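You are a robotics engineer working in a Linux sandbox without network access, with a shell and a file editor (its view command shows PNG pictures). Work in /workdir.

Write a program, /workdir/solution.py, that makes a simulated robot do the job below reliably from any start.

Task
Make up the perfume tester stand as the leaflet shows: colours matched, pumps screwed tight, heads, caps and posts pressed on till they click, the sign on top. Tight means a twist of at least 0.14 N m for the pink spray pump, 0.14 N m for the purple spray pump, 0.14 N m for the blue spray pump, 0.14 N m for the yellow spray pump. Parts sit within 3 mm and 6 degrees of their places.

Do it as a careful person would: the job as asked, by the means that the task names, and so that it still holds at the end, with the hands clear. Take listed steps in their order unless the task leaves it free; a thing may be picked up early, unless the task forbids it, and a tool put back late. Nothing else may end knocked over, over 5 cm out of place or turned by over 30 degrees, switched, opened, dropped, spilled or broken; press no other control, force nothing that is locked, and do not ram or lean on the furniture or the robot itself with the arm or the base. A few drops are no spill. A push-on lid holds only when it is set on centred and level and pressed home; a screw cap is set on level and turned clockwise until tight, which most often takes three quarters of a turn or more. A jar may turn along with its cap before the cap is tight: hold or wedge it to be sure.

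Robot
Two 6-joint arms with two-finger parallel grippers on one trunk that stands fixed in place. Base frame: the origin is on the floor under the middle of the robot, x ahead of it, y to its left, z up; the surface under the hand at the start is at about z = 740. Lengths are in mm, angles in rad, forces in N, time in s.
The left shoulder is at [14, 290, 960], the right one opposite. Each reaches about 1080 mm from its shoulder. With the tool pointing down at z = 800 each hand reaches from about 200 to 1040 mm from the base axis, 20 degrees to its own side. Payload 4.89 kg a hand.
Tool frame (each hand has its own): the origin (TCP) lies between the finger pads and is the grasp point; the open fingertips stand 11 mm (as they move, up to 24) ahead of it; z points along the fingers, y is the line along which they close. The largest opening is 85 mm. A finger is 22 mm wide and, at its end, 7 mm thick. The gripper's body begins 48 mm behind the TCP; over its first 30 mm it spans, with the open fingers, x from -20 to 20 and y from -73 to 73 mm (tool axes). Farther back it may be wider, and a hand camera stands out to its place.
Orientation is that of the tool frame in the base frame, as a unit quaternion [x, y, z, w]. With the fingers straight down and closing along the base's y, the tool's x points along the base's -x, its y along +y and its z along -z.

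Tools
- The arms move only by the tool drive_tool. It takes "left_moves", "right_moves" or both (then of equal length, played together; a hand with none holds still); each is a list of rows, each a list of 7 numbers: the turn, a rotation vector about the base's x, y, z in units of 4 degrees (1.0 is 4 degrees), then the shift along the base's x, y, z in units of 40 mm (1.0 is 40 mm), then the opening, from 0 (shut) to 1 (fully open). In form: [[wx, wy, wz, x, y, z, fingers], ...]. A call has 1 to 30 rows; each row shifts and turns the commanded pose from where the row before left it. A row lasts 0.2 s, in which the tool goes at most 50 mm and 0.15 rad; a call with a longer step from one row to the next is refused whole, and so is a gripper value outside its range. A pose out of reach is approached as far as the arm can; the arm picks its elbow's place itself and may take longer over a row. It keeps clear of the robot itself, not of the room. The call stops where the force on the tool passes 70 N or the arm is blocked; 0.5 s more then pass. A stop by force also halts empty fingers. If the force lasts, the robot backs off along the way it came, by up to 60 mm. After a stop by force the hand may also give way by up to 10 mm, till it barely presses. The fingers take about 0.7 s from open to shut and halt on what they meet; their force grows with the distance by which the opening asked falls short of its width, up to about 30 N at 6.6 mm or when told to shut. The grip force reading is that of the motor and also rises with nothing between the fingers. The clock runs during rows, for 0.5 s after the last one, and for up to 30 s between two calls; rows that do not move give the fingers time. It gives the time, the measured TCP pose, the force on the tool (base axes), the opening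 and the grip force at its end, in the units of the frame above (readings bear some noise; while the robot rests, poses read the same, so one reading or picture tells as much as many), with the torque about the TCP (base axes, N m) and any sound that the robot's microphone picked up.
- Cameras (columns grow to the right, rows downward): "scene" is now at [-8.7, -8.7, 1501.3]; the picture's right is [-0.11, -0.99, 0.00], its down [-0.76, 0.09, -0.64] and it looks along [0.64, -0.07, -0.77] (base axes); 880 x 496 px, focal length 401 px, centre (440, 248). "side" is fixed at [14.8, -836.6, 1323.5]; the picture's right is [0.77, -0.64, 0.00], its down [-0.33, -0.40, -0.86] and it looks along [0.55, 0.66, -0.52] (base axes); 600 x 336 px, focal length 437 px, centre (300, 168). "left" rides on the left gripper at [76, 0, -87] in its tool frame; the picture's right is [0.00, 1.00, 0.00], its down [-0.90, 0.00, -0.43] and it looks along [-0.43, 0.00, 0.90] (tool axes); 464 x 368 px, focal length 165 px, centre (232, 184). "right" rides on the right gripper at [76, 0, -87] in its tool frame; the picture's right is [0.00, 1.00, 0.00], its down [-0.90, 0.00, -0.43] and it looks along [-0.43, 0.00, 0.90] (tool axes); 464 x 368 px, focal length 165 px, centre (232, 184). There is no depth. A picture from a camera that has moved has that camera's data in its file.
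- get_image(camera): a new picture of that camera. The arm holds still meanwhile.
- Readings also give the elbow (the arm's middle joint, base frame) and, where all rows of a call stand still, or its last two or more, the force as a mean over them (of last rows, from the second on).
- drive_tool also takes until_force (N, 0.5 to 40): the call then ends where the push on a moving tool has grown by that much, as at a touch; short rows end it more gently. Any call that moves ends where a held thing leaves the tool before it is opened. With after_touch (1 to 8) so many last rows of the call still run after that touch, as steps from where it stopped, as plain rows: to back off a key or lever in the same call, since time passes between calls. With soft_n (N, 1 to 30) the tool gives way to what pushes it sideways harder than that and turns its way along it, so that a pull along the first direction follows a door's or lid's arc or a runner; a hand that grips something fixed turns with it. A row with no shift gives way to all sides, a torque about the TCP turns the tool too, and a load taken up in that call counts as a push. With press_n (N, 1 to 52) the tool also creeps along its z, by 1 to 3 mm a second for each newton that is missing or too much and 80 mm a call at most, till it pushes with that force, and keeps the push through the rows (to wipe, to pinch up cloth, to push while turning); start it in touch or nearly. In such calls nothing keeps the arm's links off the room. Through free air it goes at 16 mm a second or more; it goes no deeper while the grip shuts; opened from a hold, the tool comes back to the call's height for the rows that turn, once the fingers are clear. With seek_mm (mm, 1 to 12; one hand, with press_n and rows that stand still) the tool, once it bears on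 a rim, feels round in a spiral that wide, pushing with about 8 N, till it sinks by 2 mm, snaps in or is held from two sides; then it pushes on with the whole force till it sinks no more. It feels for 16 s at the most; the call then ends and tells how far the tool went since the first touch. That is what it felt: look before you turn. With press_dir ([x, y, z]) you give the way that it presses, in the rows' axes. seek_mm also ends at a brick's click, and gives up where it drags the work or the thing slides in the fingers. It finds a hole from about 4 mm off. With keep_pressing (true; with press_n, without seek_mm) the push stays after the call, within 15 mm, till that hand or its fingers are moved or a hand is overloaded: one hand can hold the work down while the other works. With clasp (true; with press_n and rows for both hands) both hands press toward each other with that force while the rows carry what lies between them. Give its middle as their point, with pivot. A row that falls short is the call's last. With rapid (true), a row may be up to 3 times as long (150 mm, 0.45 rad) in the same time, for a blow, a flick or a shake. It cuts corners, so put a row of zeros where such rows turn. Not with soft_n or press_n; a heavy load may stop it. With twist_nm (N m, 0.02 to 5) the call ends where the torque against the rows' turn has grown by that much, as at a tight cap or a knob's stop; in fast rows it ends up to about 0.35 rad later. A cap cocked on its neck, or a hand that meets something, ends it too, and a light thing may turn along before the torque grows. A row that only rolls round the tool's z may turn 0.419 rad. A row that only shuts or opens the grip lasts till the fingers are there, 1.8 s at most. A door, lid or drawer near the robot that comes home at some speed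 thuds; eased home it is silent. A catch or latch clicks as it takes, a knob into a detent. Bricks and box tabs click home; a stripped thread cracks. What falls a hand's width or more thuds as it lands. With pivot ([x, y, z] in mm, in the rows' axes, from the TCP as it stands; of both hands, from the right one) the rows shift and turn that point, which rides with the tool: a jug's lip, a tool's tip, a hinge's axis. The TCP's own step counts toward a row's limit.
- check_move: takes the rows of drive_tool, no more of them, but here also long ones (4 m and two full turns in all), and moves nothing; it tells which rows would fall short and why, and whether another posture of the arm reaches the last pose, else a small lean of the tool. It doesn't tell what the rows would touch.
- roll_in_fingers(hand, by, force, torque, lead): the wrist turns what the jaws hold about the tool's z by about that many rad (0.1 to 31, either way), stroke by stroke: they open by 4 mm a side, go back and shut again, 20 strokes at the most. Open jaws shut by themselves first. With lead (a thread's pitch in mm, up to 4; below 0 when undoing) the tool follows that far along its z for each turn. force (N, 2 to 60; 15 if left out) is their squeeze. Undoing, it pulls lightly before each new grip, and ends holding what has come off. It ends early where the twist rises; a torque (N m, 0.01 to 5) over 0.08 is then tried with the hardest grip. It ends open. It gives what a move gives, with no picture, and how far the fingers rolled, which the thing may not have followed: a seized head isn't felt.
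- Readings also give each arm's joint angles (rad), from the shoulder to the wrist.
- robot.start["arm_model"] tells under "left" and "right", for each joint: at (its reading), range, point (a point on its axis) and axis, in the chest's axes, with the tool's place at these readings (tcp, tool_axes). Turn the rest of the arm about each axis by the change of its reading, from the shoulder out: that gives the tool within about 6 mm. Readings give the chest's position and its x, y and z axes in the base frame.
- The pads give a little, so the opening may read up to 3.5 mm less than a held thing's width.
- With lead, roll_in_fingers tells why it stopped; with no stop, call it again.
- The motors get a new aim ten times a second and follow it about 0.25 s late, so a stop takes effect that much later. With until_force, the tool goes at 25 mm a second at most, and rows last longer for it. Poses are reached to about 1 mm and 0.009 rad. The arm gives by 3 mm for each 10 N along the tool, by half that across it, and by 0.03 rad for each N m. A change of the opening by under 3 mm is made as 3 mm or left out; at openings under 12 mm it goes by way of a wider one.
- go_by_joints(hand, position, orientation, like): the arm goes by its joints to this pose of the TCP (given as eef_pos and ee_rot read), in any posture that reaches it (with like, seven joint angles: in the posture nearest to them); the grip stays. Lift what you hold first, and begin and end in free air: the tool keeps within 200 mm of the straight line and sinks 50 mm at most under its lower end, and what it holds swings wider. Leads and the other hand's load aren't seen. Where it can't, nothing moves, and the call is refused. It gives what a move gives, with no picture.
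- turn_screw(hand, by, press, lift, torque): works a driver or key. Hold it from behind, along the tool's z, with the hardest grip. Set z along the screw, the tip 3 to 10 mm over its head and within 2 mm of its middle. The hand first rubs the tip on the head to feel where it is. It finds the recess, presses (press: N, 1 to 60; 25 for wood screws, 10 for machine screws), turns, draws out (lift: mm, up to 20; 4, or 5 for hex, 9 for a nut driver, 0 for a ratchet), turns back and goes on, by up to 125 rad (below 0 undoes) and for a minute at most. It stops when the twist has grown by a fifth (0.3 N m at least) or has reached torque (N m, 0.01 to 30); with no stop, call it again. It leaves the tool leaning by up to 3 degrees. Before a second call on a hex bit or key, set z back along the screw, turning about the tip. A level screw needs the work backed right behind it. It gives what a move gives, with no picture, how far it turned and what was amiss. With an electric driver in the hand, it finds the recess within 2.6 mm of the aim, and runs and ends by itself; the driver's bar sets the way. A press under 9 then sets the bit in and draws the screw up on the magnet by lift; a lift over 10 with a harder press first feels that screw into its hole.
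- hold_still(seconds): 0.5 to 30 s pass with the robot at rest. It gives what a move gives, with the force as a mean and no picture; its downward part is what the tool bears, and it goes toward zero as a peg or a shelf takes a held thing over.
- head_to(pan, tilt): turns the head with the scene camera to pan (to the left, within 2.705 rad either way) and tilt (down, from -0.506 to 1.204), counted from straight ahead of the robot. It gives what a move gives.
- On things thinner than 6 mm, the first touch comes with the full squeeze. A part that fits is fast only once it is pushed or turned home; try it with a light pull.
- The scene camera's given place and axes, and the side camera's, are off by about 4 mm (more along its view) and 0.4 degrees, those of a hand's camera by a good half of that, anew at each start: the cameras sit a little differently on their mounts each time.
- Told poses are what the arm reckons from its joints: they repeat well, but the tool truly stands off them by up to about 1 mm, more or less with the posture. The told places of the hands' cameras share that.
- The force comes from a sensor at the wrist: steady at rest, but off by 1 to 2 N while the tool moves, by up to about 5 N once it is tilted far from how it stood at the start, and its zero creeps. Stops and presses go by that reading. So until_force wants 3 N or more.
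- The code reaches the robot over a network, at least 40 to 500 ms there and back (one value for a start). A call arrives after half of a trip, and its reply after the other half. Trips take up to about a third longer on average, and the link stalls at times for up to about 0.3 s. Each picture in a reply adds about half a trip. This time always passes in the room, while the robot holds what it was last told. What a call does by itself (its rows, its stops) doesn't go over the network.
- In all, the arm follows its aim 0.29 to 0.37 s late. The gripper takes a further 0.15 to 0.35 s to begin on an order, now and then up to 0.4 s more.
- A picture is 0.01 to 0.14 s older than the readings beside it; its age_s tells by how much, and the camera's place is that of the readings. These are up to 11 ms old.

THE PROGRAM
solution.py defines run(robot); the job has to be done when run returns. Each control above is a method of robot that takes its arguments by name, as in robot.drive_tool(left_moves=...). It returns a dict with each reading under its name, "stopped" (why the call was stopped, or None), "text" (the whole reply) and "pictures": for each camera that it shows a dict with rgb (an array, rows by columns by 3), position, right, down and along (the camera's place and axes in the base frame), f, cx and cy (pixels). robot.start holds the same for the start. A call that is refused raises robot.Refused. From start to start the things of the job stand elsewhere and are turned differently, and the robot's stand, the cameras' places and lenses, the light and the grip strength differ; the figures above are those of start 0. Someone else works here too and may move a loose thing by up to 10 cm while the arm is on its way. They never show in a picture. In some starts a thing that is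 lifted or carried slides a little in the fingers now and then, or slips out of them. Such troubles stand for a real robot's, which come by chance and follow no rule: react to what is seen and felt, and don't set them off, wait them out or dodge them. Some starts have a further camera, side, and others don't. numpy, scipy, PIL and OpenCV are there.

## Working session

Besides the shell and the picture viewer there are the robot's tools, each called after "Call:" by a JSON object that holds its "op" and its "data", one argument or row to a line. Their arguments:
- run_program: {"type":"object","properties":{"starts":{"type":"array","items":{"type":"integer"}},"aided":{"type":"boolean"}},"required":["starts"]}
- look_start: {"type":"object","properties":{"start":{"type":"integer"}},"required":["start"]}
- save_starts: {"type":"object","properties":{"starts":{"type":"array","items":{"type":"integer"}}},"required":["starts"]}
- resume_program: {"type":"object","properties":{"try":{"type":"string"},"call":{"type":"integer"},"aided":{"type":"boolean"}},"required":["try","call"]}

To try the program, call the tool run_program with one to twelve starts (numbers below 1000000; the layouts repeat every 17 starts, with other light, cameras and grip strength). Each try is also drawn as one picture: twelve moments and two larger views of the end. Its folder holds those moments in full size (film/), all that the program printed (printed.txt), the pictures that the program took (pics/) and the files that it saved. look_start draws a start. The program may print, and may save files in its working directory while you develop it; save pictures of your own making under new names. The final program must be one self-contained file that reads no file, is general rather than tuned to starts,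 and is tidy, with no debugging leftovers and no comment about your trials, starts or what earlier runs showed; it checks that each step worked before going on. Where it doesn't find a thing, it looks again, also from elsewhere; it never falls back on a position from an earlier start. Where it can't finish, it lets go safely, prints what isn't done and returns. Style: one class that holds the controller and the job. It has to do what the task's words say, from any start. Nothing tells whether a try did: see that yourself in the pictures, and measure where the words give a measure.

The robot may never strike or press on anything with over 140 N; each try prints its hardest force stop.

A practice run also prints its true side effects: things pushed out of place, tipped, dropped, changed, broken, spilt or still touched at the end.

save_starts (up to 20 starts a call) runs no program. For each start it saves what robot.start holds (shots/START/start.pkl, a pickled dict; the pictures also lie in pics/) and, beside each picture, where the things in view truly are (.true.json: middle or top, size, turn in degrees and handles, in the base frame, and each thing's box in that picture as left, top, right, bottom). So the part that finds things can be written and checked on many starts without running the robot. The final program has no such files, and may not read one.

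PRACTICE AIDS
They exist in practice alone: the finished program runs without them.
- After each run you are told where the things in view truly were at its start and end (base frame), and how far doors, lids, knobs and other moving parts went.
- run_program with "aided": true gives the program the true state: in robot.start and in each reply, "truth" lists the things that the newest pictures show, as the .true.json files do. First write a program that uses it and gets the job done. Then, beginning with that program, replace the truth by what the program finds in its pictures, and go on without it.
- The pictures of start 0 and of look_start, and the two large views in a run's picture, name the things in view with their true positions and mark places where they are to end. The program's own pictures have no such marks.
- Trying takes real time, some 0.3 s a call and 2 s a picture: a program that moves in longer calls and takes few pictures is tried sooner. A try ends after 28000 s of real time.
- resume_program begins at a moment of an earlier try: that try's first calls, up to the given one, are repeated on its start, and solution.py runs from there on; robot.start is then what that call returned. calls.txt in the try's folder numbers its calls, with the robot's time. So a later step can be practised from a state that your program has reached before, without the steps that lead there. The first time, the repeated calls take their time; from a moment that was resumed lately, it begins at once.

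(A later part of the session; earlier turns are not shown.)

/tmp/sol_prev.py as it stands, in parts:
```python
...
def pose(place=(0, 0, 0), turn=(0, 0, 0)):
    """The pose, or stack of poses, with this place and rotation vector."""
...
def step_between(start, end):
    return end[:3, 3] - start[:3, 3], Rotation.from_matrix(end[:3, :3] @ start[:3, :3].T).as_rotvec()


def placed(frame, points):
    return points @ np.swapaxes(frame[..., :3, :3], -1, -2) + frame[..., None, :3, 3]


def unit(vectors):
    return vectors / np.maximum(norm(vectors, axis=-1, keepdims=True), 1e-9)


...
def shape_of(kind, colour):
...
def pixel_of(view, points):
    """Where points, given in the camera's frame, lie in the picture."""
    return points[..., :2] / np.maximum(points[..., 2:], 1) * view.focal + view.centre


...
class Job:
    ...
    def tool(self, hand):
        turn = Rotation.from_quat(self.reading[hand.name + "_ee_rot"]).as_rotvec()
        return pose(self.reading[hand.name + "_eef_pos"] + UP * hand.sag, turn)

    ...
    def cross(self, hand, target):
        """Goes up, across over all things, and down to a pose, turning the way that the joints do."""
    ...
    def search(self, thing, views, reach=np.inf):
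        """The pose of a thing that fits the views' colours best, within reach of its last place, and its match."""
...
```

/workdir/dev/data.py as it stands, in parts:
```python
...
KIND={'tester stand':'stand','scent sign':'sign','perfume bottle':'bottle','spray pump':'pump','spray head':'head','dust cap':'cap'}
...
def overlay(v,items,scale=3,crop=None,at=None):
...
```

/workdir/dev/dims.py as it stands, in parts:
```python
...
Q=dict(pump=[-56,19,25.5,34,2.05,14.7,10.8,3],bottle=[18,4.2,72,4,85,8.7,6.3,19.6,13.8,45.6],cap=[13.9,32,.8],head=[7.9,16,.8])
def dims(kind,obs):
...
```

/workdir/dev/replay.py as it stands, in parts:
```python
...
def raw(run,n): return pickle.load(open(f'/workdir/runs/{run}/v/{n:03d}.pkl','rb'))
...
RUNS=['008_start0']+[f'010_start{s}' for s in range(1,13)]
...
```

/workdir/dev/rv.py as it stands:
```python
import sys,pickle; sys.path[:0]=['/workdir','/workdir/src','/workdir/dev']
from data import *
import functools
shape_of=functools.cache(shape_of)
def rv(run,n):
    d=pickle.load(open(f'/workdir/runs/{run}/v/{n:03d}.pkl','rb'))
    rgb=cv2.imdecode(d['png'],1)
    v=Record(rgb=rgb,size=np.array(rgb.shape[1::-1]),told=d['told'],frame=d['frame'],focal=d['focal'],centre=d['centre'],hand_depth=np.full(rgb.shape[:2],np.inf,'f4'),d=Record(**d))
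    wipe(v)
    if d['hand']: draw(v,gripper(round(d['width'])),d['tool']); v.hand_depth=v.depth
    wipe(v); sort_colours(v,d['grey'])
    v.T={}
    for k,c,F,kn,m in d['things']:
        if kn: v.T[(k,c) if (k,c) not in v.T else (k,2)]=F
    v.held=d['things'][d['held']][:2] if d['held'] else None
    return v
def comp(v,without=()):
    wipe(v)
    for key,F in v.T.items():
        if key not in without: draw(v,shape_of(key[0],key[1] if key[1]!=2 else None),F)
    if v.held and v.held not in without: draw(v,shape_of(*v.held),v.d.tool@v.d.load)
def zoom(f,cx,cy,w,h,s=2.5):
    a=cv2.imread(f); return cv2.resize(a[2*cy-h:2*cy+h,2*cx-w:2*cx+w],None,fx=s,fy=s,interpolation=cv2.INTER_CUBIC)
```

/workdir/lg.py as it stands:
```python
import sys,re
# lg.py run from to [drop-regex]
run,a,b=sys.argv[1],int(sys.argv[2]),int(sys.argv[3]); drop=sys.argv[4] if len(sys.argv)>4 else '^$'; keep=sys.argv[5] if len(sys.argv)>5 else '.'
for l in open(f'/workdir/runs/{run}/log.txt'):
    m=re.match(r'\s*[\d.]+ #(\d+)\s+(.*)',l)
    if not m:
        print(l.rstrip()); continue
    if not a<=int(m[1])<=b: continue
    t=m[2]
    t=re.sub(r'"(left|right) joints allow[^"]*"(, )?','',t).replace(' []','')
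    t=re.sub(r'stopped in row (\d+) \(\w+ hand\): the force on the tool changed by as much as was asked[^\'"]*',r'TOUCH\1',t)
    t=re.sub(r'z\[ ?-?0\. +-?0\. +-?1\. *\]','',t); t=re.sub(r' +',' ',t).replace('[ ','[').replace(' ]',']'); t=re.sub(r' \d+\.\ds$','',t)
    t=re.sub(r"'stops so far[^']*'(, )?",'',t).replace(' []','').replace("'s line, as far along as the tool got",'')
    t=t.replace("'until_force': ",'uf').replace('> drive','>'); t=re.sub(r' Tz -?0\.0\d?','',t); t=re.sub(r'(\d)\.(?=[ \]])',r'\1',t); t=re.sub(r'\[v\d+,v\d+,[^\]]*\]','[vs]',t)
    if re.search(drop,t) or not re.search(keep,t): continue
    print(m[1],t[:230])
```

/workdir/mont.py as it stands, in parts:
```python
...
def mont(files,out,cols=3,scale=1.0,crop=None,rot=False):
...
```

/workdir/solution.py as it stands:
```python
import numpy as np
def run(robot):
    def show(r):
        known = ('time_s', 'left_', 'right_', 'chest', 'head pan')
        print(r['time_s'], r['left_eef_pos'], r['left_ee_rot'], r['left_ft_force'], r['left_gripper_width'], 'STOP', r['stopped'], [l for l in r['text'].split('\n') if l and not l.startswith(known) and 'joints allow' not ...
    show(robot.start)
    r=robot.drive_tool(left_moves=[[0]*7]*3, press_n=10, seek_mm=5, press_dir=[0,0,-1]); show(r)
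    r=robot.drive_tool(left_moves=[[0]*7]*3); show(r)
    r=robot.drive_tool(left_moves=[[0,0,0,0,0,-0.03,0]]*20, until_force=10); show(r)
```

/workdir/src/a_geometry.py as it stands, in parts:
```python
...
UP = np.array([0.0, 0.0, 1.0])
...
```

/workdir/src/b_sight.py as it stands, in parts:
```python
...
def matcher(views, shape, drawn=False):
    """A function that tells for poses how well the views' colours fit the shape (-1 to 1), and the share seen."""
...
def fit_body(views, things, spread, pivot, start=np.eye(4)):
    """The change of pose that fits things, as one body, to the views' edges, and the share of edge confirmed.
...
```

Call:
{"op": "resume_program", "data": {
  "try": "010_start3",
  "call": 133,
  "aided": true
}}

```text
start 3: the program ran to its end; ended at 294 s after 3 calls; force stops 0; side effects: scent bottle pink is still touched; picture: runs/011_start3/film.png
truly, at the start (base frame, mm): tester stand middle [661.0, -83.0, 755.0], turned -90.0 degrees; pink perfume bottle middle [948.0, 255.0, 782.0], turned 93.0 degrees; purple perfume bottle middle [578.0, 305.0, 782.0], turned 80.0 degrees; blue perfume bottle middle [550.0, 126.0, 782.0], turned -92.0 degrees; yellow perfume bottle middle [795.0, 360.0, 782.0], turned 124.0 degrees; scent sign middle [847.0, -46.0, 765.0], turned -112.0 degrees; pink spray pump middle [788.0, -580.0, 755.0], turned -69.0 degrees; pink spray head middle [571.0, -491.0, 748.0], turned 90.0 degrees; pink dust cap middle [534.0, -11.0, 756.0], turned -152.0 degrees; purple spray pump middle [699.0, -463.0, 755.0], turned -152.0 degrees; purple spray head middle [594.0, -607.0, 748.0], turned -178.0 degrees; purple dust cap middle [855.0, -428.0, 756.0], turned -174.0 degrees; blue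 spray pump middle [530.0, -195.0, 755.0], turned -133.0 degrees; blue spray head middle [831.0, -360.0, 748.0], turned 42.0 degrees; blue dust cap middle [697.0, -377.0, 756.0], turned -54.0 degrees; yellow spray pump middle [625.0, -284.0, 755.0], turned -54.0 degrees
truly, at the end (base frame, mm): tester stand middle [661.0, -83.0, 755.0], turned -90.0 degrees; pink perfume bottle middle [637.0, 21.0, 791.0], turned 90.0 degrees; purple perfume bottle middle [637.0, -48.0, 790.0], turned 91.0 degrees; blue perfume bottle middle [637.0, -118.0, 790.0], turned -90.0 degrees; yellow perfume bottle middle [637.0, -188.0, 790.0], turned 90.0 degrees; scent sign middle [847.0, -46.0, 765.0], turned -112.0 degrees; pink spray pump middle [788.0, -580.0, 755.0], turned -69.0 degrees; pink spray head middle [571.0, -491.0, 748.0], turned 90.0 degrees; pink dust cap middle [534.0, -11.0, 756.0], turned -152.0 degrees; purple spray pump middle [699.0, -463.0, 755.0], turned -152.0 degrees; purple spray head middle [594.0, -607.0, 748.0], turned -178.0 degrees; purple dust cap middle [855.0, -428.0, 756.0], turned -174.0 degrees; blue spray pump middle [530.0, -195.0, 755.0], turned -133.0 degrees; blue spray head middle [831.0, -360.0, 748.0], turned 42.0 degrees; blue dust cap middle [697.0, -377.0, 756.0], turned -54.0 degrees; yellow spray pump middle [625.0, -284.0, 755.0], turned -54.0 degrees
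280.1 [635.7, 35.8, 835.3] [0.658, 0.66, -0.254, 0.258] [0.7, -2.1, -1.1] 34.8 STOP stopped in row 8 (left hand): the force on the tool changed by as much as was asked; the commanded pose now lies on the row's line, as far along as the tool got ["stopped in row 8 (left hand): the force on the tool changed by as much as was asked; the commanded pose now lies on the row's line, as far along as the tool got"]
291.0 [636.9, 31.4, 813.7] [0.654, 0.656, -0.265, 0.268] [1.3, -2.1, 0.2] 34.8 STOP stopped in row 3 (left hand): it sank and bears again, or is held from two sides; the commanded pose is now the measured one ['the left tool went since the first touch: [1.3, -4.3, -21.7]', 'stopped in row 3 (left hand): it sank and bears again, or is held from two sides; the commanded pose is now the measured one']
292.4 [636.9, 31.4, 813.7] [0.654, 0.656, -0.266, 0.269] [1.3, -1.9, -0.5] 34.8 STOP None []
294.2 [637.0, 31.8, 813.7] [0.654, 0.656, -0.266, 0.269] [0.9, -2.1, 0.1] 34.8 STOP stopped in row 5 (left hand): the force on the tool changed by as much as was asked; the commanded pose now lies on the row's line, as far along as the tool got ["stopped in row 5 (left hand): the force on the tool changed by as much as was asked; the commanded pose now lies on the row's line, as far along as the tool got"]
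```

Call:
{"op": "resume_program", "data": {
  "try": "010_start7",
  "call": 627,
  "aided": true
}}

```text
start 7: the program ran to its end; ended at 1586 s after 3 calls; force stops 0; side effects: scent post is still touched; picture: runs/012_start7/film.png
truly, at the start (base frame, mm): tester stand middle [538.0, -38.0, 755.0], turned -87.0 degrees; pink perfume bottle middle [517.0, 324.0, 782.0], turned 91.0 degrees; purple perfume bottle middle [479.0, 158.0, 782.0], turned -66.0 degrees; blue perfume bottle middle [675.0, 2.0, 782.0], turned -144.0 degrees; yellow perfume bottle middle [455.0, 222.0, 782.0], turned 109.0 degrees; scent sign middle [735.0, 198.0, 765.0], turned -88.0 degrees; pink spray pump middle [783.0, -390.0, 755.0], turned 134.0 degrees; pink spray head middle [393.0, -111.0, 748.0], turned 146.0 degrees; pink dust cap middle [472.0, -440.0, 756.0], turned -53.0 degrees; purple spray pump middle [590.0, -589.0, 755.0], turned 6.0 degrees; purple spray head middle [581.0, -366.0, 748.0], turned -58.0 degrees; purple dust cap middle [586.0, -228.0, 756.0], turned -13.0 degrees; blue spray pump middle [482.0, -251.0, 755.0], turned 48.0 degrees; blue spray head middle [586.0, -441.0, 748.0], turned -91.0 degrees; blue dust cap middle [733.0, -103.0, 756.0], turned -28.0 degrees; yellow spray pump middle [760.0, -259.0, 755.0], turned -136.0 degrees
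truly, at the end (base frame, mm): tester stand middle [538.0, -38.0, 755.0], turned -87.0 degrees; pink perfume bottle middle [508.0, 65.0, 790.0], turned 93.0 degrees; purple perfume bottle middle [512.0, -4.0, 790.0], turned -86.0 degrees; blue perfume bottle middle [515.0, -74.0, 790.0], turned -176.0 degrees; yellow perfume bottle middle [519.0, -145.0, 790.0], turned 94.0 degrees; scent sign middle [735.0, 198.0, 765.0], turned -88.0 degrees; pink spray pump middle [508.0, 65.0, 809.0], turned 57.0 degrees; pink spray head middle [508.0, 65.0, 856.0], turned 77.0 degrees; pink dust cap middle [508.0, 65.0, 855.0], turned 107.0 degrees; purple spray pump middle [512.0, -4.0, 809.0], turned 173.0 degrees; purple spray head middle [512.0, -4.0, 856.0], turned -116.0 degrees; purple dust cap middle [512.0, -4.0, 855.0], turned 167.0 degrees; blue spray pump middle [515.0, -74.0, 809.0], turned -156.0 degrees; blue dust cap middle [515.0, -74.0, 855.0], turned -25.0 degrees; yellow spray pump middle [519.0, -145.0, 809.0], turned -88.0 degrees; yellow dust cap middle [519.0, -145.0, 855.0], turned 11.0 degrees
1565.6 [579.3, 85.9, 930.4] [0.688, 0.725, 0.006, -0.002] [0.3, 0.5, -0.5] 7.9 STOP stopped in row 8 (left hand): the force on the tool changed by as much as was asked; the commanded pose now lies on the row's line, as far along as the tool got ["stopped in row 8 (left hand): the force on the tool changed by as much as was asked; the commanded pose now lies on the row's line, as far along as the tool got"]
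1583.0 [581.5, 90.7, 929.5] [0.688, 0.725, -0.002, -0.008] [-2.7, -0.3, 6.2] 7.6 STOP None ['the left tool went since the first touch: [2.1, 5.1, -0.7]']
1584.5 [581.6, 90.7, 929.5] [0.688, 0.725, -0.001, -0.007] [-2.5, -0.3, 6.1] 7.6 STOP None []
1586.2 [581.6, 90.4, 929.5] [0.688, 0.725, -0.002, -0.008] [-0.8, 0.0, 0.6] 7.6 STOP stopped in row 6 (left hand): the force on the tool changed by as much as was asked; the commanded pose now lies on the row's line, as far along as the tool got ["stopped in row 6 (left hand): the force on the tool changed by as much as was asked; the commanded pose now lies on the row's line, as far along as the tool got"]
```

```bash
cd /workdir; cp /tmp/sol_prev.py solution.py; python lg.py 010_start7 633 740 'search|uf4|> l 1 |> l 2 .uf10|sight_seat|^look' | cut -c1-150 | head -70; python lg.py 010_start1 563 615 'search|uf4|> l 1 |> l 2 .uf10|sight_seat|^look' | cut -c1-150 | head -40
```

```text
635 > l 21 {uf10} [578.5, 85.5, 930.2] F [0.0, 0.2, -0.5] w 7.9 43.0 ["TOUCH8"]
635 lower left [578.3 85.37 769.04]y-86.9 -> 20.30
639 > l 21 {uf10} [579.9, 86.9, 930.1] F [-0.1, 0.3, -0.1] w 7.9 42.8 ["TOUCH8"]
639 lower left [580.25 86.5 769.04]y-86.9 -> 20.20
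643 > l 21 {uf10} [579.0, 85.0, 930.1] F [0.0, 0.3, 0.0] w 7.9 43.0 ["TOUCH8"]
643 lower left [578.95 84.25 769.04]y-86.9 -> 20.20
647 > l 21 {uf10} [578.7, 87.2, 930.0] F [0.1, 0.3, -0.5] w 7.9 43.3 ["TOUCH8"]
647 lower left [578.95 86.5 769.04]y-86.9 -> 20.10
651 > l 21 {uf10} [579.5, 84.7, 929.8] F [-0.4, 0.4, 0.4] w 7.9 42.5 ["TOUCH8"]
651 lower left [580.25 84.25 769.04]y-86.9 -> 19.90
655 > l 21 {uf10} [580.0, 85.0, 930.0] F [-0.2, 0.3, 0.2] w 7.9 43.1 ["TOUCH8"]
655 lower left [580.25 84.25 769.04]y-86.9 -> 20.10
655 !! insert RuntimeError("it doesn't go in")
655 !! mount RuntimeError("it doesn't go in")
655 recover 
655 mount the post None
655 insert left [579.6 85.37 769.04]y78.1
656 > l 27 [579.6, 84.8, 961.9] F [0.1, 0.4, -1.2] w 7.9 43.2
657 confirm the post v160 sup 0.66 col -0.20 d[0 0.18 0.31] r[-0.05 0.88 0]
657 measure the stand [v160] [2,2,1.50,0,0,0.01] -> 0.87 d[-0.19 -0.04 1.04] r[-0 0 -0.08] [537.87 -37.06 740.08]y-87.0
658 > l 2 [580.0, 84.7, 952.7] F [-0.3, 0.1, -1.5] w 7.9 43.2
659 confirm the post v161 sup 0.67 col -0.39 d[0 0.32 -0.07] r[-0.07 0.31 0]
659 measure the stand [v161] [2,2,1.50,0,0,0.01] -> 0.81 d[0.13 0.16 -0.1] r[-0 0 -0.06] [538 -36.9 739.98]y-87.1
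661 > l 5 {uf10} [580.6, 83.8, 933.1] F [0.0, 0.1, -1.3] w 7.9 42.9
662 > l 21 {uf10} [580.8, 83.7, 911.4] F [-0.8, 0.4, 3.7] w 7.9 43.2
662 lower left [579.86 85.16 769.98]y77.9 -> 0.80
663 > l 3 [581.1, 83.5, 911.3] F [-1.4, 0.9, 10.3] w 7.9 42.5
664 > l 3 [581.2, 83.2, 911.2] F [-1.6, 1.1, 16.6] w 7.9 42.9
665 > l 3 [581.7, 83.2, 911.0] F [-2.0, 1.3, 22.8] w 7.9 42.8
666 > l 3 [581.0, 83.2, 909.7] F [-5.3, 2.9, 27.8] w 7.9 42.9 ['heard: snap']
667 push left 1.80 45 -> True
667 release left
668 > l 2 [580.7, 83.9, 908.5] F [-0.2, 0.6, -0.5] w 17.6 0.1
669 > l 5 [580.5, 83.8, 953.1] F [0.2, 0.5, -0.8] w 17.6 0.0
670 > l 2 [580.5, 83.7, 953.0] F [0.2, 0.3, -0.9] w 50.4 0.0
671 measure the stand [v162] [2,2,1.50,0,0,0.01] -> 0.81 d[-0.17 0.1 0.14] r[-0 0 0.02] [537.84 -36.8 740.13]y-87.1
671 confirm the post v162 sup 0.84 col -0.14 d[0.06 0.12 -2.13] r[0 -0 0.08]
671 inspect the post h -2.13
671 plan the post [591.93 -154.18 770.13]y-87.1 -> None
671 plan the post arr(12, 4, 4) -> None
671 locate the post
671 park left
672 > l 17 [329.8, 599.7, 1079.3] F [0.0, 0.3, -1.2] w 50.4 0.1
673 > r 17 [738.0, -453.0, 960.3] F [-0.7, 0.2, 1.4] w 84.8 0.0
675 > r 15 [610.5, -453.6, 959.7] F [-0.2, 0.6, 1.5] w 84.8 0.1
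677 > r 15 [610.4, -580.4, 960.1] F [-0.4, 1.0, 1.1] w 84.8 0.0
679 > r 15 [737.8, -580.2, 960.2] F [-0.8, 0.2, 1.4] w 84.8 0.0
680 park right
681 > r 25 [331.2, -599.8, 1080.6] F [-0.6, 0.4, 1.4] w 84.8 0.0
682 > l 10 [500.3, 399.1, 988.5] F [-0.3, 0.4, -0.5] w 50.4 0.1
684 > l 8 [680.3, 399.8, 988.5] F [0.3, 0.3, -0.5] w 50.4 0.0
686 > l 8 [860.0, 399.6, 988.5] F [-0.2, 0.5, -0.7] w 50.4 0.1
688 > l 12 [680.1, 79.1, 989.0] F [0.0, 0.5, -0.7] w 50.4 0.0
690 > l 8 [500.5, 79.3, 988.6] F [0.4, 0.2, -0.7] w 50.4 0.1
691 park left
692 > l 16 [329.8, 599.1, 1078.3] F [0.0, 0.4, -0.9] w 50.4 0.1
693 > r 8 [501.1, -560.1, 991.2] F [-1.2, 0.7, 1.2] w 84.8 0.0
695 > r 8 [680.9, -560.3, 991.1] F [-0.6, 0.4, 1.6] w 84.8 0.0
697 > r 8 [861.1, -560.1, 991.1] F [-1.0, 0.9, 2.1] w 84.8 0.1
699 > r 11 [861.0, -249.6, 990.8] F [-0.7, 0.6, 2.0] w 84.8 0.2
701 > r 8 [680.5, -249.7, 990.9] F [-0.3, 1.2, 1.7] w 84.8 0.2
703 > r 8 [501.1, -250.0, 990.8] F [-0.6, 1.1, 1.6] w 84.8 0.0
704 park right
705 > r 13 [330.3, -599.8, 1080.7] F [-0.7, 0.9, 2.0] w 84.8 0.0
706 > l 25 [723.7, 372.8, 877.7] F [0.2, 0.2, -0.9] w 85.1 0.1
708 > l 15 [596.6, 373.1, 878.5] F [-0.1, 0.4, -0.8] w 85.1 0.1
710 > l 15 [596.7, 245.3, 878.1] F [-0.5, 0.3, -1.1] w 85.1 0.1
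712 > l 15 [723.9, 245.2, 877.9] F [-0.1, 0.1, -0.6] w 85.1 0.1
713 examine the post -> None d[-0.72 0.97 0] r[-0 -0 18.79] [660.18 311.03 765.5]y-59.9
713 plan the post [591.93 -154.18 770.13]y-87.1 -> plan(left cost=0.9 w=7.9 lean=-0 at=[660.18 311.03 906.5]y15.1)
563 measure the stand [v126] [2,2,1.50,0,0,0.01] -> 0.91 d[0.37 0.11 -0.57] r[0 -0 0.08] [620.43 42.75 739.33]y-89.8
563 confirm the post v126 sup 0.77 col 0.14 d[0.23 -0.04 -1.26] r[-0 0 -0.04]
563 inspect the post h -1.26
563 plan the post [668.95 -77.04 769.34]y-89.8 -> plan(left cost=0.4 w=7.9 lean=-0 at=[711.05 350.45 906.5]y-84.1)
563 mount the post plan(left cost=0.4 w=7.9 lean=-0 at=[711.05 350.45 906.5]y-84.1)
563 fetch the post plan(left cost=0.4 w=7.9 lean=-0 at=[711.05 350.45 906.5]y-84.1)
564 > l 8 [711.1, 350.8, 1005.2] F [-0.9, -0.9, -0.9] w 85.2 0.1
565 confirm the post v127 sup 0.89 col 0.32 d[-0.92 -0.62 -0] r[-0 0 -0.08]
565 sight the post left -> True
566 > l 2 [711.1, 350.6, 1005.2] F [-1.0, -0.8, -0.9] w 19.9 0.0
567 > l 3 {uf5} [709.9, 349.9, 994.9] F [-0.7, -0.9, -0.4] w 19.9 0.0
568 > l 13 {uf5} [710.1, 349.5, 935.1] F [-0.8, -0.8, -0.4] w 19.9 0.0
569 confirm the post v128 sup 0.88 col 0.51 d[0.35 0.66 -0] r[-0 0 -0.12]
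569 sight the post left -> True
570 > l 2 {uf5} [710.1, 351.1, 930.1] F [-0.6, -0.5, -0.6] w 19.9 0.0
571 > l 5 {uf5} [710.2, 350.0, 910.8] F [-0.8, -0.6, -0.7] w 19.9 0.0
572 > l 4 {uf5} [709.9, 350.2, 905.7] F [-0.9, -0.3, -0.5] w 19.9 0.2
573 > l 2 [710.3, 350.2, 906.0] F [-0.9, -0.3, -0.9] w 7.9 30.6
574 confirm the post v129 sup 0.91 col 0.10 d[0.91 0.5 -0] r[0.02 -0.1 0]
575 > l 3 [710.2, 350.1, 936.1] F [-0.7, -0.5, -1.5] w 7.9 31.1
575 insert left [668.95 -77.04 769.34]y-119.8
576 > l 18 [669.3, -75.4, 961.5] F [-0.7, -0.7, -1.4] w 7.9 31.1
577 confirm the post v130 sup 0.84 col -0.30 d[-0 0.14 -0.05] r[-0.08 -0.02 0]
577 measure the stand [v130] [2,2,1.50,0,0,0.01] -> 0.69 d[-1.29 0.09 -1.59] r[-0 -0 -0.07] [619.14 42.83 737.74]y-89.8
578 > l 2 [667.2, -75.2, 949.7] F [-0.7, -0.9, -1.4] w 7.9 30.9
579 confirm the post v131 sup 0.86 col -0.37 d[0 0.12 -0.01] r[-0.08 -0.15 0]
579 measure the stand [v131] [2,2,1.50,0,0,0.01] -> 0.73 d[2.02 0.84 2.45] r[0 0 0.08] [621.16 43.67 740.19]y-89.7
581 > l 5 {uf10} [669.3, -74.7, 932.9] F [-1.1, -0.3, -1.2] w 7.9 30.8
582 > l 21 {uf10} [669.5, -74.8, 929.8] F [-0.7, -0.2, -0.4] w 7.9 30.5 ["TOUCH10"]
582 lower left [669.69 -76.11 770.2]y-119.7 -> 19.05
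586 > l 21 {uf10} [670.4, -75.3, 929.7] F [-0.8, -0.3, -0.4] w 7.9 31.0 ["TOUCH9"]
586 lower left [670.99 -76.11 770.2]y-119.7 -> 18.95
590 > l 21 {uf10} [667.7, -75.1, 929.7] F [-1.0, -0.5, -0.7] w 7.9 30.9 ["TOUCH9"]
590 lower left [668.39 -76.11 770.2]y-119.7 -> 18.95
594 > l 21 {uf10} [670.0, -74.0, 929.6] F [-0.5, -0.4, 0.1] w 7.9 30.9 ["TOUCH9"]
594 lower left [670.34 -74.98 770.2]y-119.7 -> 18.85
598 > l 21 {uf10} [668.6, -76.5, 910.9] F [-0.9, -0.4, 2.4] w 7.9 30.7
598 lower left [669.04 -77.24 770.2]y-119.7 -> 0.15
599 > l 3 [668.8, -76.7, 910.8] F [-1.4, -0.2, 7.5] w 7.9 30.4
600 > l 3 [669.2, -76.4, 910.6] F [-0.8, -0.5, 12.8] w 7.9 31.0
```

```bash
cd /workdir; export OMP_NUM_THREADS=1 OPENBLAS_NUM_THREADS=1; cat > dev/held.py <<'E'
import sys; sys.path[:0]=['/workdir/dev']
from replay import *
from rv import rv,comp,shape_of
MID=dict(bottle=42.5,pump=-10,head=8,cap=16,post=59.55,sign=25)
NAME={v:k for k,v in KIND.items()}; NAME['post']='brass post'
def true_centre(d,kind,col,near):
    c=[np.array(t['centre']) for t in d['truth'] or [] if t['name'].endswith(NAME[kind]) and (not col or t['name'].startswith(col))]
    return min(c,key=lambda p:norm(p-near)) if c else None
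def grasps(run):
    """lists of view numbers, one for each hold"""
    out=[]; last=None
    for f in sorted(glob.glob(f'/workdir/runs/{run}/v/*.pkl')):
        n=int(f[-7:-4]); d=raw(run,n); key=(d['hand'],d['held']) if d['held'] else None
        if key and key!=last: out.append([])
        if key: out[-1].append(n)
        last=key
    return out
if __name__=='__main__':
    R={}
    for run in RUNS[1:]:
        for g in grasps(run):
            d0=raw(run,g[0]); kind,col=d0['things'][d0['held']][:2]; L=d0['load']
            ln=round(np.degrees(np.arctan2(-inv(L)[0,2],-inv(L)[2,2]))/15)*15
            if len(g)<3: continue
            d=raw(run,g[2]); c=placed(d['tool']@L,np.array([[0,0,MID[kind]]]))[0]; c2=placed(d['tool']@d['load'],np.array([[0,0,MID[kind]]]))[0]
            t=true_centre(d,kind,col,c)
            if t is None or norm(t-c)>40: continue
            Rm=(d['tool']@L)[:3,:3]
            R.setdefault((kind,ln),[]).append(np.r_[(c-t)@Rm,(c2-t)@Rm,np.degrees(step_between(L,d['load'])[1][1])])
    for k in sorted(R):
        a=np.array(R[k]); print(k,len(a),'geo med',np.median(a,0)[:3],'mad',1.5*np.median(abs(a-np.median(a,0)),0)[:3],'fit med',np.median(a,0)[3:],'mad',1.5*np.median(abs(a-np.median(a,0)),0)[3:])
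E
python dev/held.py
```

```text
('bottle', -45) 2 geo med [ 0.64 -0.88  0.24] mad [2.78 0.62 0.78] fit med [ 2.28 -0.47  0.6  -0.95] mad [0.87 0.3  1.23 1.75]
('bottle', 0) 45 geo med [ 0.52 -0.44 -0.03] mad [0.75 0.62 0.51] fit med [ 0.22 -0.15 -0.25  0.15] mad [0.62 0.66 0.5  0.17]
('cap', 0) 9 geo med [-0.35 -0.81  0.11] mad [1.   0.57 0.3 ] fit med [ 0.01 -0.22  0.02  0.24] mad [1.8  0.54 0.63 0.31]
('head', 0) 14 geo med [-0.22 -0.73 -0.03] mad [0.99 0.59 0.55] fit med [-0.33 -0.45 -0.46 -0.12] mad [0.47 0.63 0.61 0.28]
('post', 0) 1 geo med [-1.18 -0.55 -0.15] mad [0. 0. 0.] fit med [-0.54 -0.28 -0.31 -0.29] mad [0. 0. 0. 0.]
('pump', -45) 34 geo med [-0.41 -0.18  1.5 ] mad [1.28 0.73 1.08] fit med [-0.33  0.15  1.47 -0.15] mad [1.24 0.85 0.73 0.27]
('pump', 0) 1 geo med [0.73 0.37 0.9 ] mad [0. 0. 0.] fit med [ 0.58  1.03  0.57 -0.49] mad [0. 0. 0. 0.]
('pump', 90) 4 geo med [ 0.15 -0.59  0.84] mad [1.88 0.29 0.53] fit med [-0.15  0.2   0.66  1.12] mad [1.81 0.18 0.12 0.63]
('sign', 0) 3 geo med [ 0.35 -0.48 -0.21] mad [1.5  0.12 0.03] fit med [ 0.3   0.16 -0.72  0.41] mad [0.92 0.64 0.04 0.12]
```

```bash
cd /workdir; export OMP_NUM_THREADS=1 OPENBLAS_NUM_THREADS=1; cat > /tmp/t1.py <<'E'
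import sys; sys.path[:0]=['/workdir/dev']
from held import *
import b_sight
ims=[]
for run,n in (('010_start3',41),('010_start9',26)):
    v=rv(run,n); comp(v,[v.held]); sh=shape_of(*v.held); F=v.d.tool@v.d.load
    part=Record(shape=sh,frame=F); t=true_centre(v.d.__dict__,*v.held,F[:3,3]); print('true-noted',t-placed(F,np.array([[0,0,42.5]]))[0])
    ims.append(overlay(v,[(sh,F)],5,760))
    pivot=v.d.tool@pose(UP*15); level = unit(np.cross(pivot[:3, 1], UP)); pivot[:3, :3] = np.transpose([level, pivot[:3, 1], np.cross(level, pivot[:3, 1])])
    for dz in (0,-4,-8,-12,-16,8,25):
        t0=time.time(); ch,sup=fit_body([v],[part],(2, 0.4, 4, 0.003, 0.005, 0.003),pivot,pose(UP*dz)); s,w=step_between(np.eye(4),inv(pivot)@ch@pivot)
        print(dz,s,np.degrees(w),round(sup,2),matcher([v],sh)((ch@F)[None])[0],round(time.time()-t0,2))
mont(ims,'/workdir/view/a.png',2)
E
python /tmp/t1.py
```

```text
true-noted [ 1.07 -0.91  0.35]
0 [ 3.56  0.16 -0.12] [-0.04  0.06 -0.05] 0.66 [-0.04] 0.02
-4 [ 4.19  0.15 -3.42] [-0.06 -0.04 -0.05] 0.69 [0.12] 0.01
-8 [ 4.32  0.15 -8.53] [-0.07  0.09 -0.02] 0.65 [-0.03] 0.01
-12 [  4.21   0.16 -12.72] [-0.1   0.04 -0.01] 0.56 [-0.1] 0.02
-16 [  4.11   0.14 -16.83] [-0.12 -0.21 -0.02] 0.57 [-0.17] 0.01
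8 [3.91 0.2  6.48] [-0.06  0.01 -0.02] 0.62 [0.09] 0.01
25 [ 4.23  0.21 22.87] [ 0.04 -0.06 -0.01] 0.39 [-0.] 0.01
true-noted [ 0.84  0.05 -7.32]
0 [ 1.64 -0.37  1.28] [-0.01  0.04  0.01] 0.49 [-0.03] 0.02
-4 [-0.01 -0.59 -7.77] [-0.08 -0.07  0.06] 0.67 [0.57] 0.02
-8 [-0.05 -0.65 -7.71] [-0.09 -0.06  0.06] 0.69 [0.57] 0.02
-12 [  1.75  -0.36 -11.7 ] [ 0.03  0.33 -0.  ] 0.69 [0.61] 0.02
-16 [  1.5   -0.33 -18.74] [-0.   -0.22  0.01] 0.52 [0.59] 0.02
8 [ 1.77 -0.37  5.05] [-0.01  0.06  0.  ] 0.44 [-0.05] 0.02
25 [ 3.08 -0.38 23.42] [ 0.01 -0.29  0.02] 0.34 [-0.73] 0.02
```

View /workdir/view/a.png

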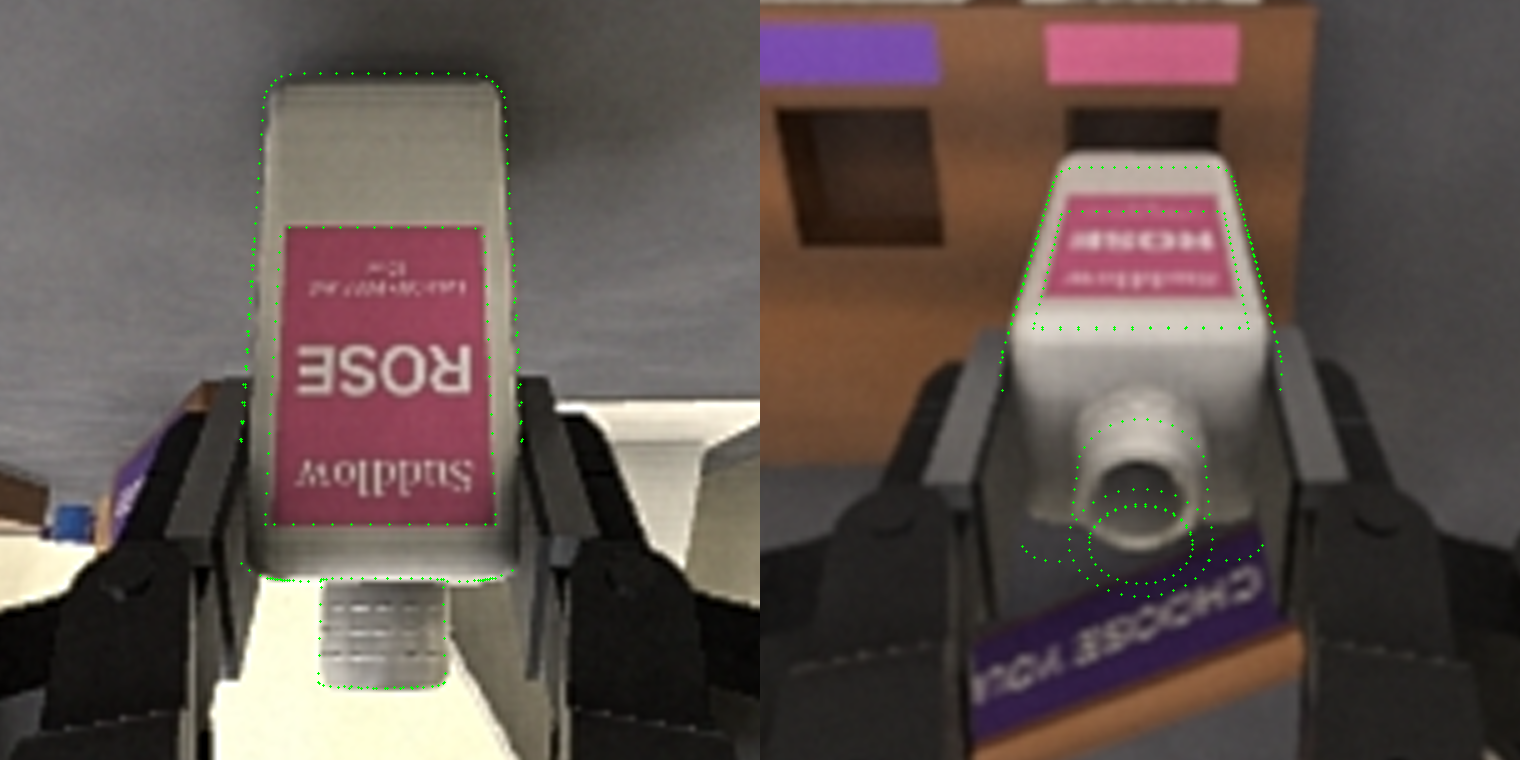

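```bash
cd /workdir; cat > dev/sup.py <<'E'
import re,glob,sys,numpy as np,collections
R=collections.defaultdict(list)
for f in sorted(glob.glob(f'/workdir/runs/{sys.argv[1]}_start*/log.txt')):
    L=open(f).read().split('\n')
    for i,l in enumerate(L):
        m=re.search(r'confirm \w+ (\w+) v(\d+) sup ([\d.]+) col ([-\d.]+)',l)
        if not m: continue
        nx=' '.join(L[i+1:i+3]); ctx='inspect' if re.search('inspect|lose',L[i+1]) else 'sight' if re.search(r' sight \w+ \w+ (left|right)| search ',nx) else 'held'
        R[(ctx,m[1])].append((float(m[3]),float(m[4]),f.split('start')[1].split('/')[0]+':'+m[2]))
for k in sorted(R):
    a=np.array([r[:2] for r in R[k]]); low=sorted(R[k])[:5]
    print(k,len(a),'sup',np.percentile(a[:,0],[10,50]).round(2),'col',np.percentile(a[:,1],[0,10,50]).round(2),' '.join(f'{n}({s},{c})' for s,c,n in low))
E
python dev/sup.py 010
```

```text
('held', 'bottle') 148 sup [0.62 0.67] col [-0.05  0.23  0.45] 9:26(0.37,0.56) 9:27(0.38,0.58) 5:53(0.46,0.21) 10:46(0.56,0.29) 2:24(0.58,0.46)
('held', 'cap') 36 sup [0.8  0.91] col [0.42 0.7  0.77] 7:145(0.63,0.42) 7:146(0.75,0.77) 1:111(0.75,0.84) 1:118(0.8,0.82) 7:147(0.81,0.7)
('held', 'head') 56 sup [0.56 0.76] col [0.1  0.56 0.81] 1:83(0.45,0.75) 7:96(0.45,0.76) 1:81(0.48,0.81) 3:105(0.51,0.68) 1:75(0.51,0.87)
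('held', 'post') 22 sup [0.66 0.78] col [-0.39 -0.29  0.04] 7:185(0.64,-0.16) 7:186(0.64,-0.03) 7:160(0.66,-0.2) 7:161(0.67,-0.39) 7:184(0.67,0.19)
('held', 'pump') 158 sup [0.59 0.73] col [0.02 0.07 0.47] 9:65(0.38,0.08) 9:66(0.42,0.08) 9:64(0.43,0.53) 1:68(0.44,0.47) 10:74(0.51,0.3)
('held', 'sign') 9 sup [0.65 0.82] col [0.13 0.15 0.4 ] 7:192(0.65,0.4) 7:191(0.65,0.43) 3:153(0.78,0.16) 3:152(0.79,0.16) 1:137(0.82,0.13)
('inspect', 'bottle') 46 sup [0.85 0.9 ] col [0.33 0.56 0.68] 9:28(0.38,0.33) 10:47(0.84,0.42) 11:26(0.84,0.67) 7:41(0.84,0.68) 7:47(0.85,0.67)
('inspect', 'cap') 12 sup [0.72 0.78] col [0.12 0.13 0.13] 1:108(0.66,0.13) 1:114(0.72,0.13) 7:148(0.75,0.13) 3:114(0.76,0.13) 1:120(0.77,0.13)
('inspect', 'head') 20 sup [0.7 0.9] col [0.09 0.09 0.14] 1:84(0.68,0.18) 7:105(0.68,0.23) 1:90(0.7,0.09) 7:99(0.72,0.14) 6:93(0.83,0.09)
('inspect', 'post') 6 sup [0.7  0.81] col [-0.14 -0.07  0.08] 7:187(0.64,0.0) 1:126(0.77,0.14) 1:132(0.78,0.03) 7:162(0.84,-0.14) 3:148(0.85,0.6)
('inspect', 'pump') 64 sup [0.55 0.7 ] col [-0.27 -0.07  0.06] 7:60(0.5,0.22) 1:50(0.53,-0.02) 10:53(0.53,0.22) 9:103(0.54,0.17) 1:65(0.54,0.21)
('inspect', 'sign') 3 sup [0.79 0.93] col [0.19 0.2  0.22] 7:193(0.76,0.22) 3:154(0.93,0.22) 1:138(0.94,0.19)
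('sight', 'bottle') 108 sup [0.82 0.92] col [0.08 0.38 0.65] 8:66(0.18,0.15) 8:52(0.2,0.08) 8:51(0.25,0.14) 8:65(0.26,0.19) 8:64(0.3,0.21)
('sight', 'cap') 24 sup [0.81 0.84] col [0.42 0.54 0.71] 1:110(0.78,0.78) 7:144(0.8,0.66) 7:149(0.81,0.72) 7:138(0.82,0.63) 3:110(0.82,0.77)
('sight', 'head') 37 sup [0.8  0.93] col [0.   0.71 0.78] 6:195(0.0,0.0) 1:73(0.64,0.76) 7:100(0.76,0.78) 1:79(0.8,0.77) 1:91(0.8,0.78)
('sight', 'post') 14 sup [0.73 0.83] col [0.09 0.15 0.26] 3:143(0.62,0.54) 7:182(0.73,0.16) 3:144(0.74,0.75) 7:155(0.79,0.09) 7:183(0.79,0.39)
('sight', 'pump') 112 sup [0.64 0.73] col [0.11 0.51 0.6 ] 10:78(0.4,0.55) 9:63(0.4,0.64) 7:78(0.44,0.5) 1:45(0.45,0.52) 9:62(0.5,0.66)
('sight', 'sign') 6 sup [0.96 0.99] col [0.61 0.61 0.67] 1:134(0.96,0.72) 3:150(0.97,0.72) 7:188(0.98,0.62) 1:133(1.0,0.61) 3:149(1.0,0.61)
```

```bash
cd /workdir; ls -t dev | head -40; cat dev/refit.py 2>/dev/null | head -60
```

```text
sup.py
held.py
plan2d.py
why.py
simplan.py
state12.pkl
state11.pkl
state10.pkl
state9.pkl
state8.pkl
state7.pkl
state6.pkl
state5.pkl
state4.pkl
state3.pkl
state2.pkl
state0.pkl
state1.pkl
mkstates.py
layouts.py
slides.py
tr.py
show.py
replay.py
data.py
dims.py
rv.py
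__pycache__
exp.py
t4.py
t3.py
t2.py
t1.py
vis.py
basic.py
```

```bash
cd /workdir; cat dev/dims.py; cat build.py
```

```text
import sys; sys.path.insert(0,'/workdir/dev')
from rv import *
import glob,scipy.optimize as so
def mk(kind,q):
    if kind=='pump':
        t0,c1,f1,s1,rt,rc,rf,rs=q; return model(rod(rt,t0,0,'white'),rod(rc,0,c1,'pink'),rod(rf,c1,f1),rod(rs,f1,s1))
    if kind=='bottle':
        w,cr,h,e,n1,rn,rh,lh,lw,lz=q
        levels=[(0,1-e/w),(.3*e,1-.3*e/w),(e,1),(h-e,1),(h-.3*e,1-.3*e/w),(h,1-e/w)]
        return model(solid(rectangle(w,w,cr),levels,'white'),rod(rn,h,n1,'white'),rod(rh,n1-.1,n1+.15),*[label(lh,lw,(w,0,lz),'pink',k*np.pi/2) for k in range(4)])
    r,h,e=q; return model(solid(circle(),[(0,r),(h-e,r),(h,r-e)],'pink'))
Q=dict(pump=[-56,19,25.5,34,2.05,14.7,10.8,3],bottle=[18,4.2,72,4,85,8.7,6.3,19.6,13.8,45.6],cap=[13.9,32,.8],head=[7.9,16,.8])
def dims(kind,obs):
    q=np.array(Q[kind],float); X=np.zeros((len(obs),6))
    for it,reach in enumerate((3,2,2,1.5,1.5)):
        sh=mk(kind,q); tree=cKDTree(sh.edges[:,0]); D=[]
        for k in range(len(q)):  # move of each edge point with each dimension
            qq=q.copy(); qq[k]+=1e-4; e=mk(kind,qq).edges[:,0]
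            if len(e)!=len(sh.edges): qq[k]-=2e-4; e=2*sh.edges[:,0]-mk(kind,qq).edges[:,0]
            D.append((e-sh.edges[:,0])/1e-4)
        D=np.array(D); H=np.zeros((len(q),)*2); g=np.zeros(len(q)); sup=[]
        for i,(v,F,sp) in enumerate(obs):
            f=lambda x:inv(v.frame)@nudged(F,x[:3],x[3:])
            tr=trace_edges(v,sh,f(X[i]),reach)
            if not tr: continue
            idx=tree.query(tr.points)[1]
            r=lambda x,P:((pixel_of(v,placed(f(x),P))-tr.pixels)*tr.across).sum(1)
            r0=r(X[i],tr.points); Jx=np.transpose([(r(X[i]+s,tr.points)-r0)/1e-5 for s in 1e-5*np.eye(6)]); Jq=np.transpose([(r(X[i],tr.points+1e-4*d[idx])-r0)/1e-4 for d in D])
            S=np.diag((.5/np.maximum(sp,1e-4))**2); m=r0
            for _ in range(5):
                w=tr.weight/(1+(3*m/reach)**2)**1.5; A=Jx.T*w@Jx+S; dx=-np.linalg.solve(A,Jx.T*w@r0+S@X[i]); m=r0+Jx@dx
            X[i]+=dx; B=Jx.T*w@Jq; H+=Jq.T*w@Jq-B.T@np.linalg.solve(A,B); g+=Jq.T*w@m; sup.append(tr.weight[abs(m)<.7].sum()/tr.length.sum())
        q-=np.linalg.solve(H+np.eye(len(q)),g+(q-Q[kind]))
    print(kind,len(obs),q,'sd',.5/np.sqrt(np.diag(H)+1),'sup',np.mean(sup).round(2)); return q,X
if __name__=='__main__':
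  for run,top in (('008_start0',101),('008_start1',50)):
    O={k:[] for k in Q}
    for n in range(22,top):
        v=rv(run,n); base=v.depth
        for key,F in v.T.items():
            if key[0] in O and norm((F-v.frame)[:3,3])<215 and len(O[key[0]])<70:
                if key[0]=='head' and ('cap',key[1]) in v.T and v.T['cap',key[1]][2,3]>800: continue
                w=copy.copy(v); comp(w,[key]); w.maps=w.spent=None
                if F[2,3]>830: F=nudged(F,-UP)
                O[key[0]].append((w,F,np.array([2,2,.15,0,0,.03])))
        if v.held and v.held[0]=='pump': w=copy.copy(v); comp(w,[v.held]); O['pump'].append((w,v.d.tool@v.d.load,np.array([1,1,1,.01,.01,.0])))
    for k in O: dims(k,O[k])
import sys
parts=[open('/workdir/src/a_geometry.py').read()]
for f in ('b_sight','c_job'): parts.append(open(f'/workdir/src/{f}.py').read().split('\n',1)[1])
if 'final' not in sys.argv:
    parts.append(open('/workdir/src/d_dev.py').read())
    for a in sys.argv[1:]: parts.append(open(a).read())
open('/workdir/solution.py','w').write('\n\n'.join(parts))
```

```bash
cd /workdir; export OMP_NUM_THREADS=1 OPENBLAS_NUM_THREADS=1; cat > /tmp/t2.py <<'E'
import sys; sys.path[:0]=['/workdir/dev']
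from held import *
import dims
dims.Q['bottle']=[18.2,4.3,72,3.6,85,8.45,6.1,19.6,13.9,46.4]
O=dict(near=[],far=[],side=[])
for run in RUNS[1:]:
    for n in range(22,52):
        try: d=raw(run,n)
        except: continue
        if not d['hand']: continue
        c=[(k,c,F) for k,c,F,kn,m in d['things'] if k=='bottle' and kn and abs(F[2,2])>.99 and norm((F-d['frame'])[:3,3])<260]
        if not c and not d['held']: continue
        v=rv(run,n)
        for k,col,F in c:
            w=copy.copy(v); comp(w,[(k,col)]); w.maps=w.spent=None
            dist=norm((F-v.frame)[:3,3]+UP*50); pix=pixel_of(v,placed(inv(v.frame)@F,UP[None]*40))[0]
            if abs(pix-v.centre).max()>120: continue
            O['side' if v.frame[2,3]<900 else 'near' if dist<160 else 'far'].append((w,F,np.array([2,2,.1,0,0,.03])))
        if v.held and v.held[0]=='bottle' and run not in('010_start8','010_start9','010_start5'):
            w=copy.copy(v); comp(w,[v.held]); w.maps=w.spent=None
            O['side' if abs(d['load'][2,2])<.9 else 'near'].append((w,v.d.tool@v.d.load,np.array([1,1,.1,0,0,.003])))
print('w,cr,h,e,n1,rn,rh,lh,lw,lz')
for k in O: print(k,end=' '); dims.dims('bottle',O[k][::1+len(O[k])//80])
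dims.dims('bottle',O['side']*3+O['near'][::4]+O['far'][::4])
E
python /tmp/t2.py
```

```text
w,cr,h,e,n1,rn,rh,lh,lw,lz
near bottle 68 [17.97  4.74 70.73  1.12 84.67  8.28  6.19 19.84 13.58 44.81] sd [0.01 0.04 0.03 0.04 0.02 0.01 0.01 0.02 0.02 0.03] sup 0.83
far bottle 56 [18.25  4.25 71.62  3.19 85.07  8.42  5.97 19.51 13.89 46.4 ] sd [0.01 0.06 0.04 0.05 0.04 0.02 0.02 0.03 0.03 0.05] sup 0.85
side bottle 31 [17.99  3.83 72.23  3.05 85.4   8.52  6.22 20.28 13.75 45.83] sd [0.01 0.09 0.03 0.07 0.03 0.03 0.03 0.03 0.02 0.03] sup 0.82
bottle 186 [18.02  4.3  72.22  2.93 85.36  8.35  6.1  19.68 13.7  46.35] sd [0.01 0.03 0.02 0.03 0.01 0.01 0.01 0.01 0.01 0.02] sup 0.81
```

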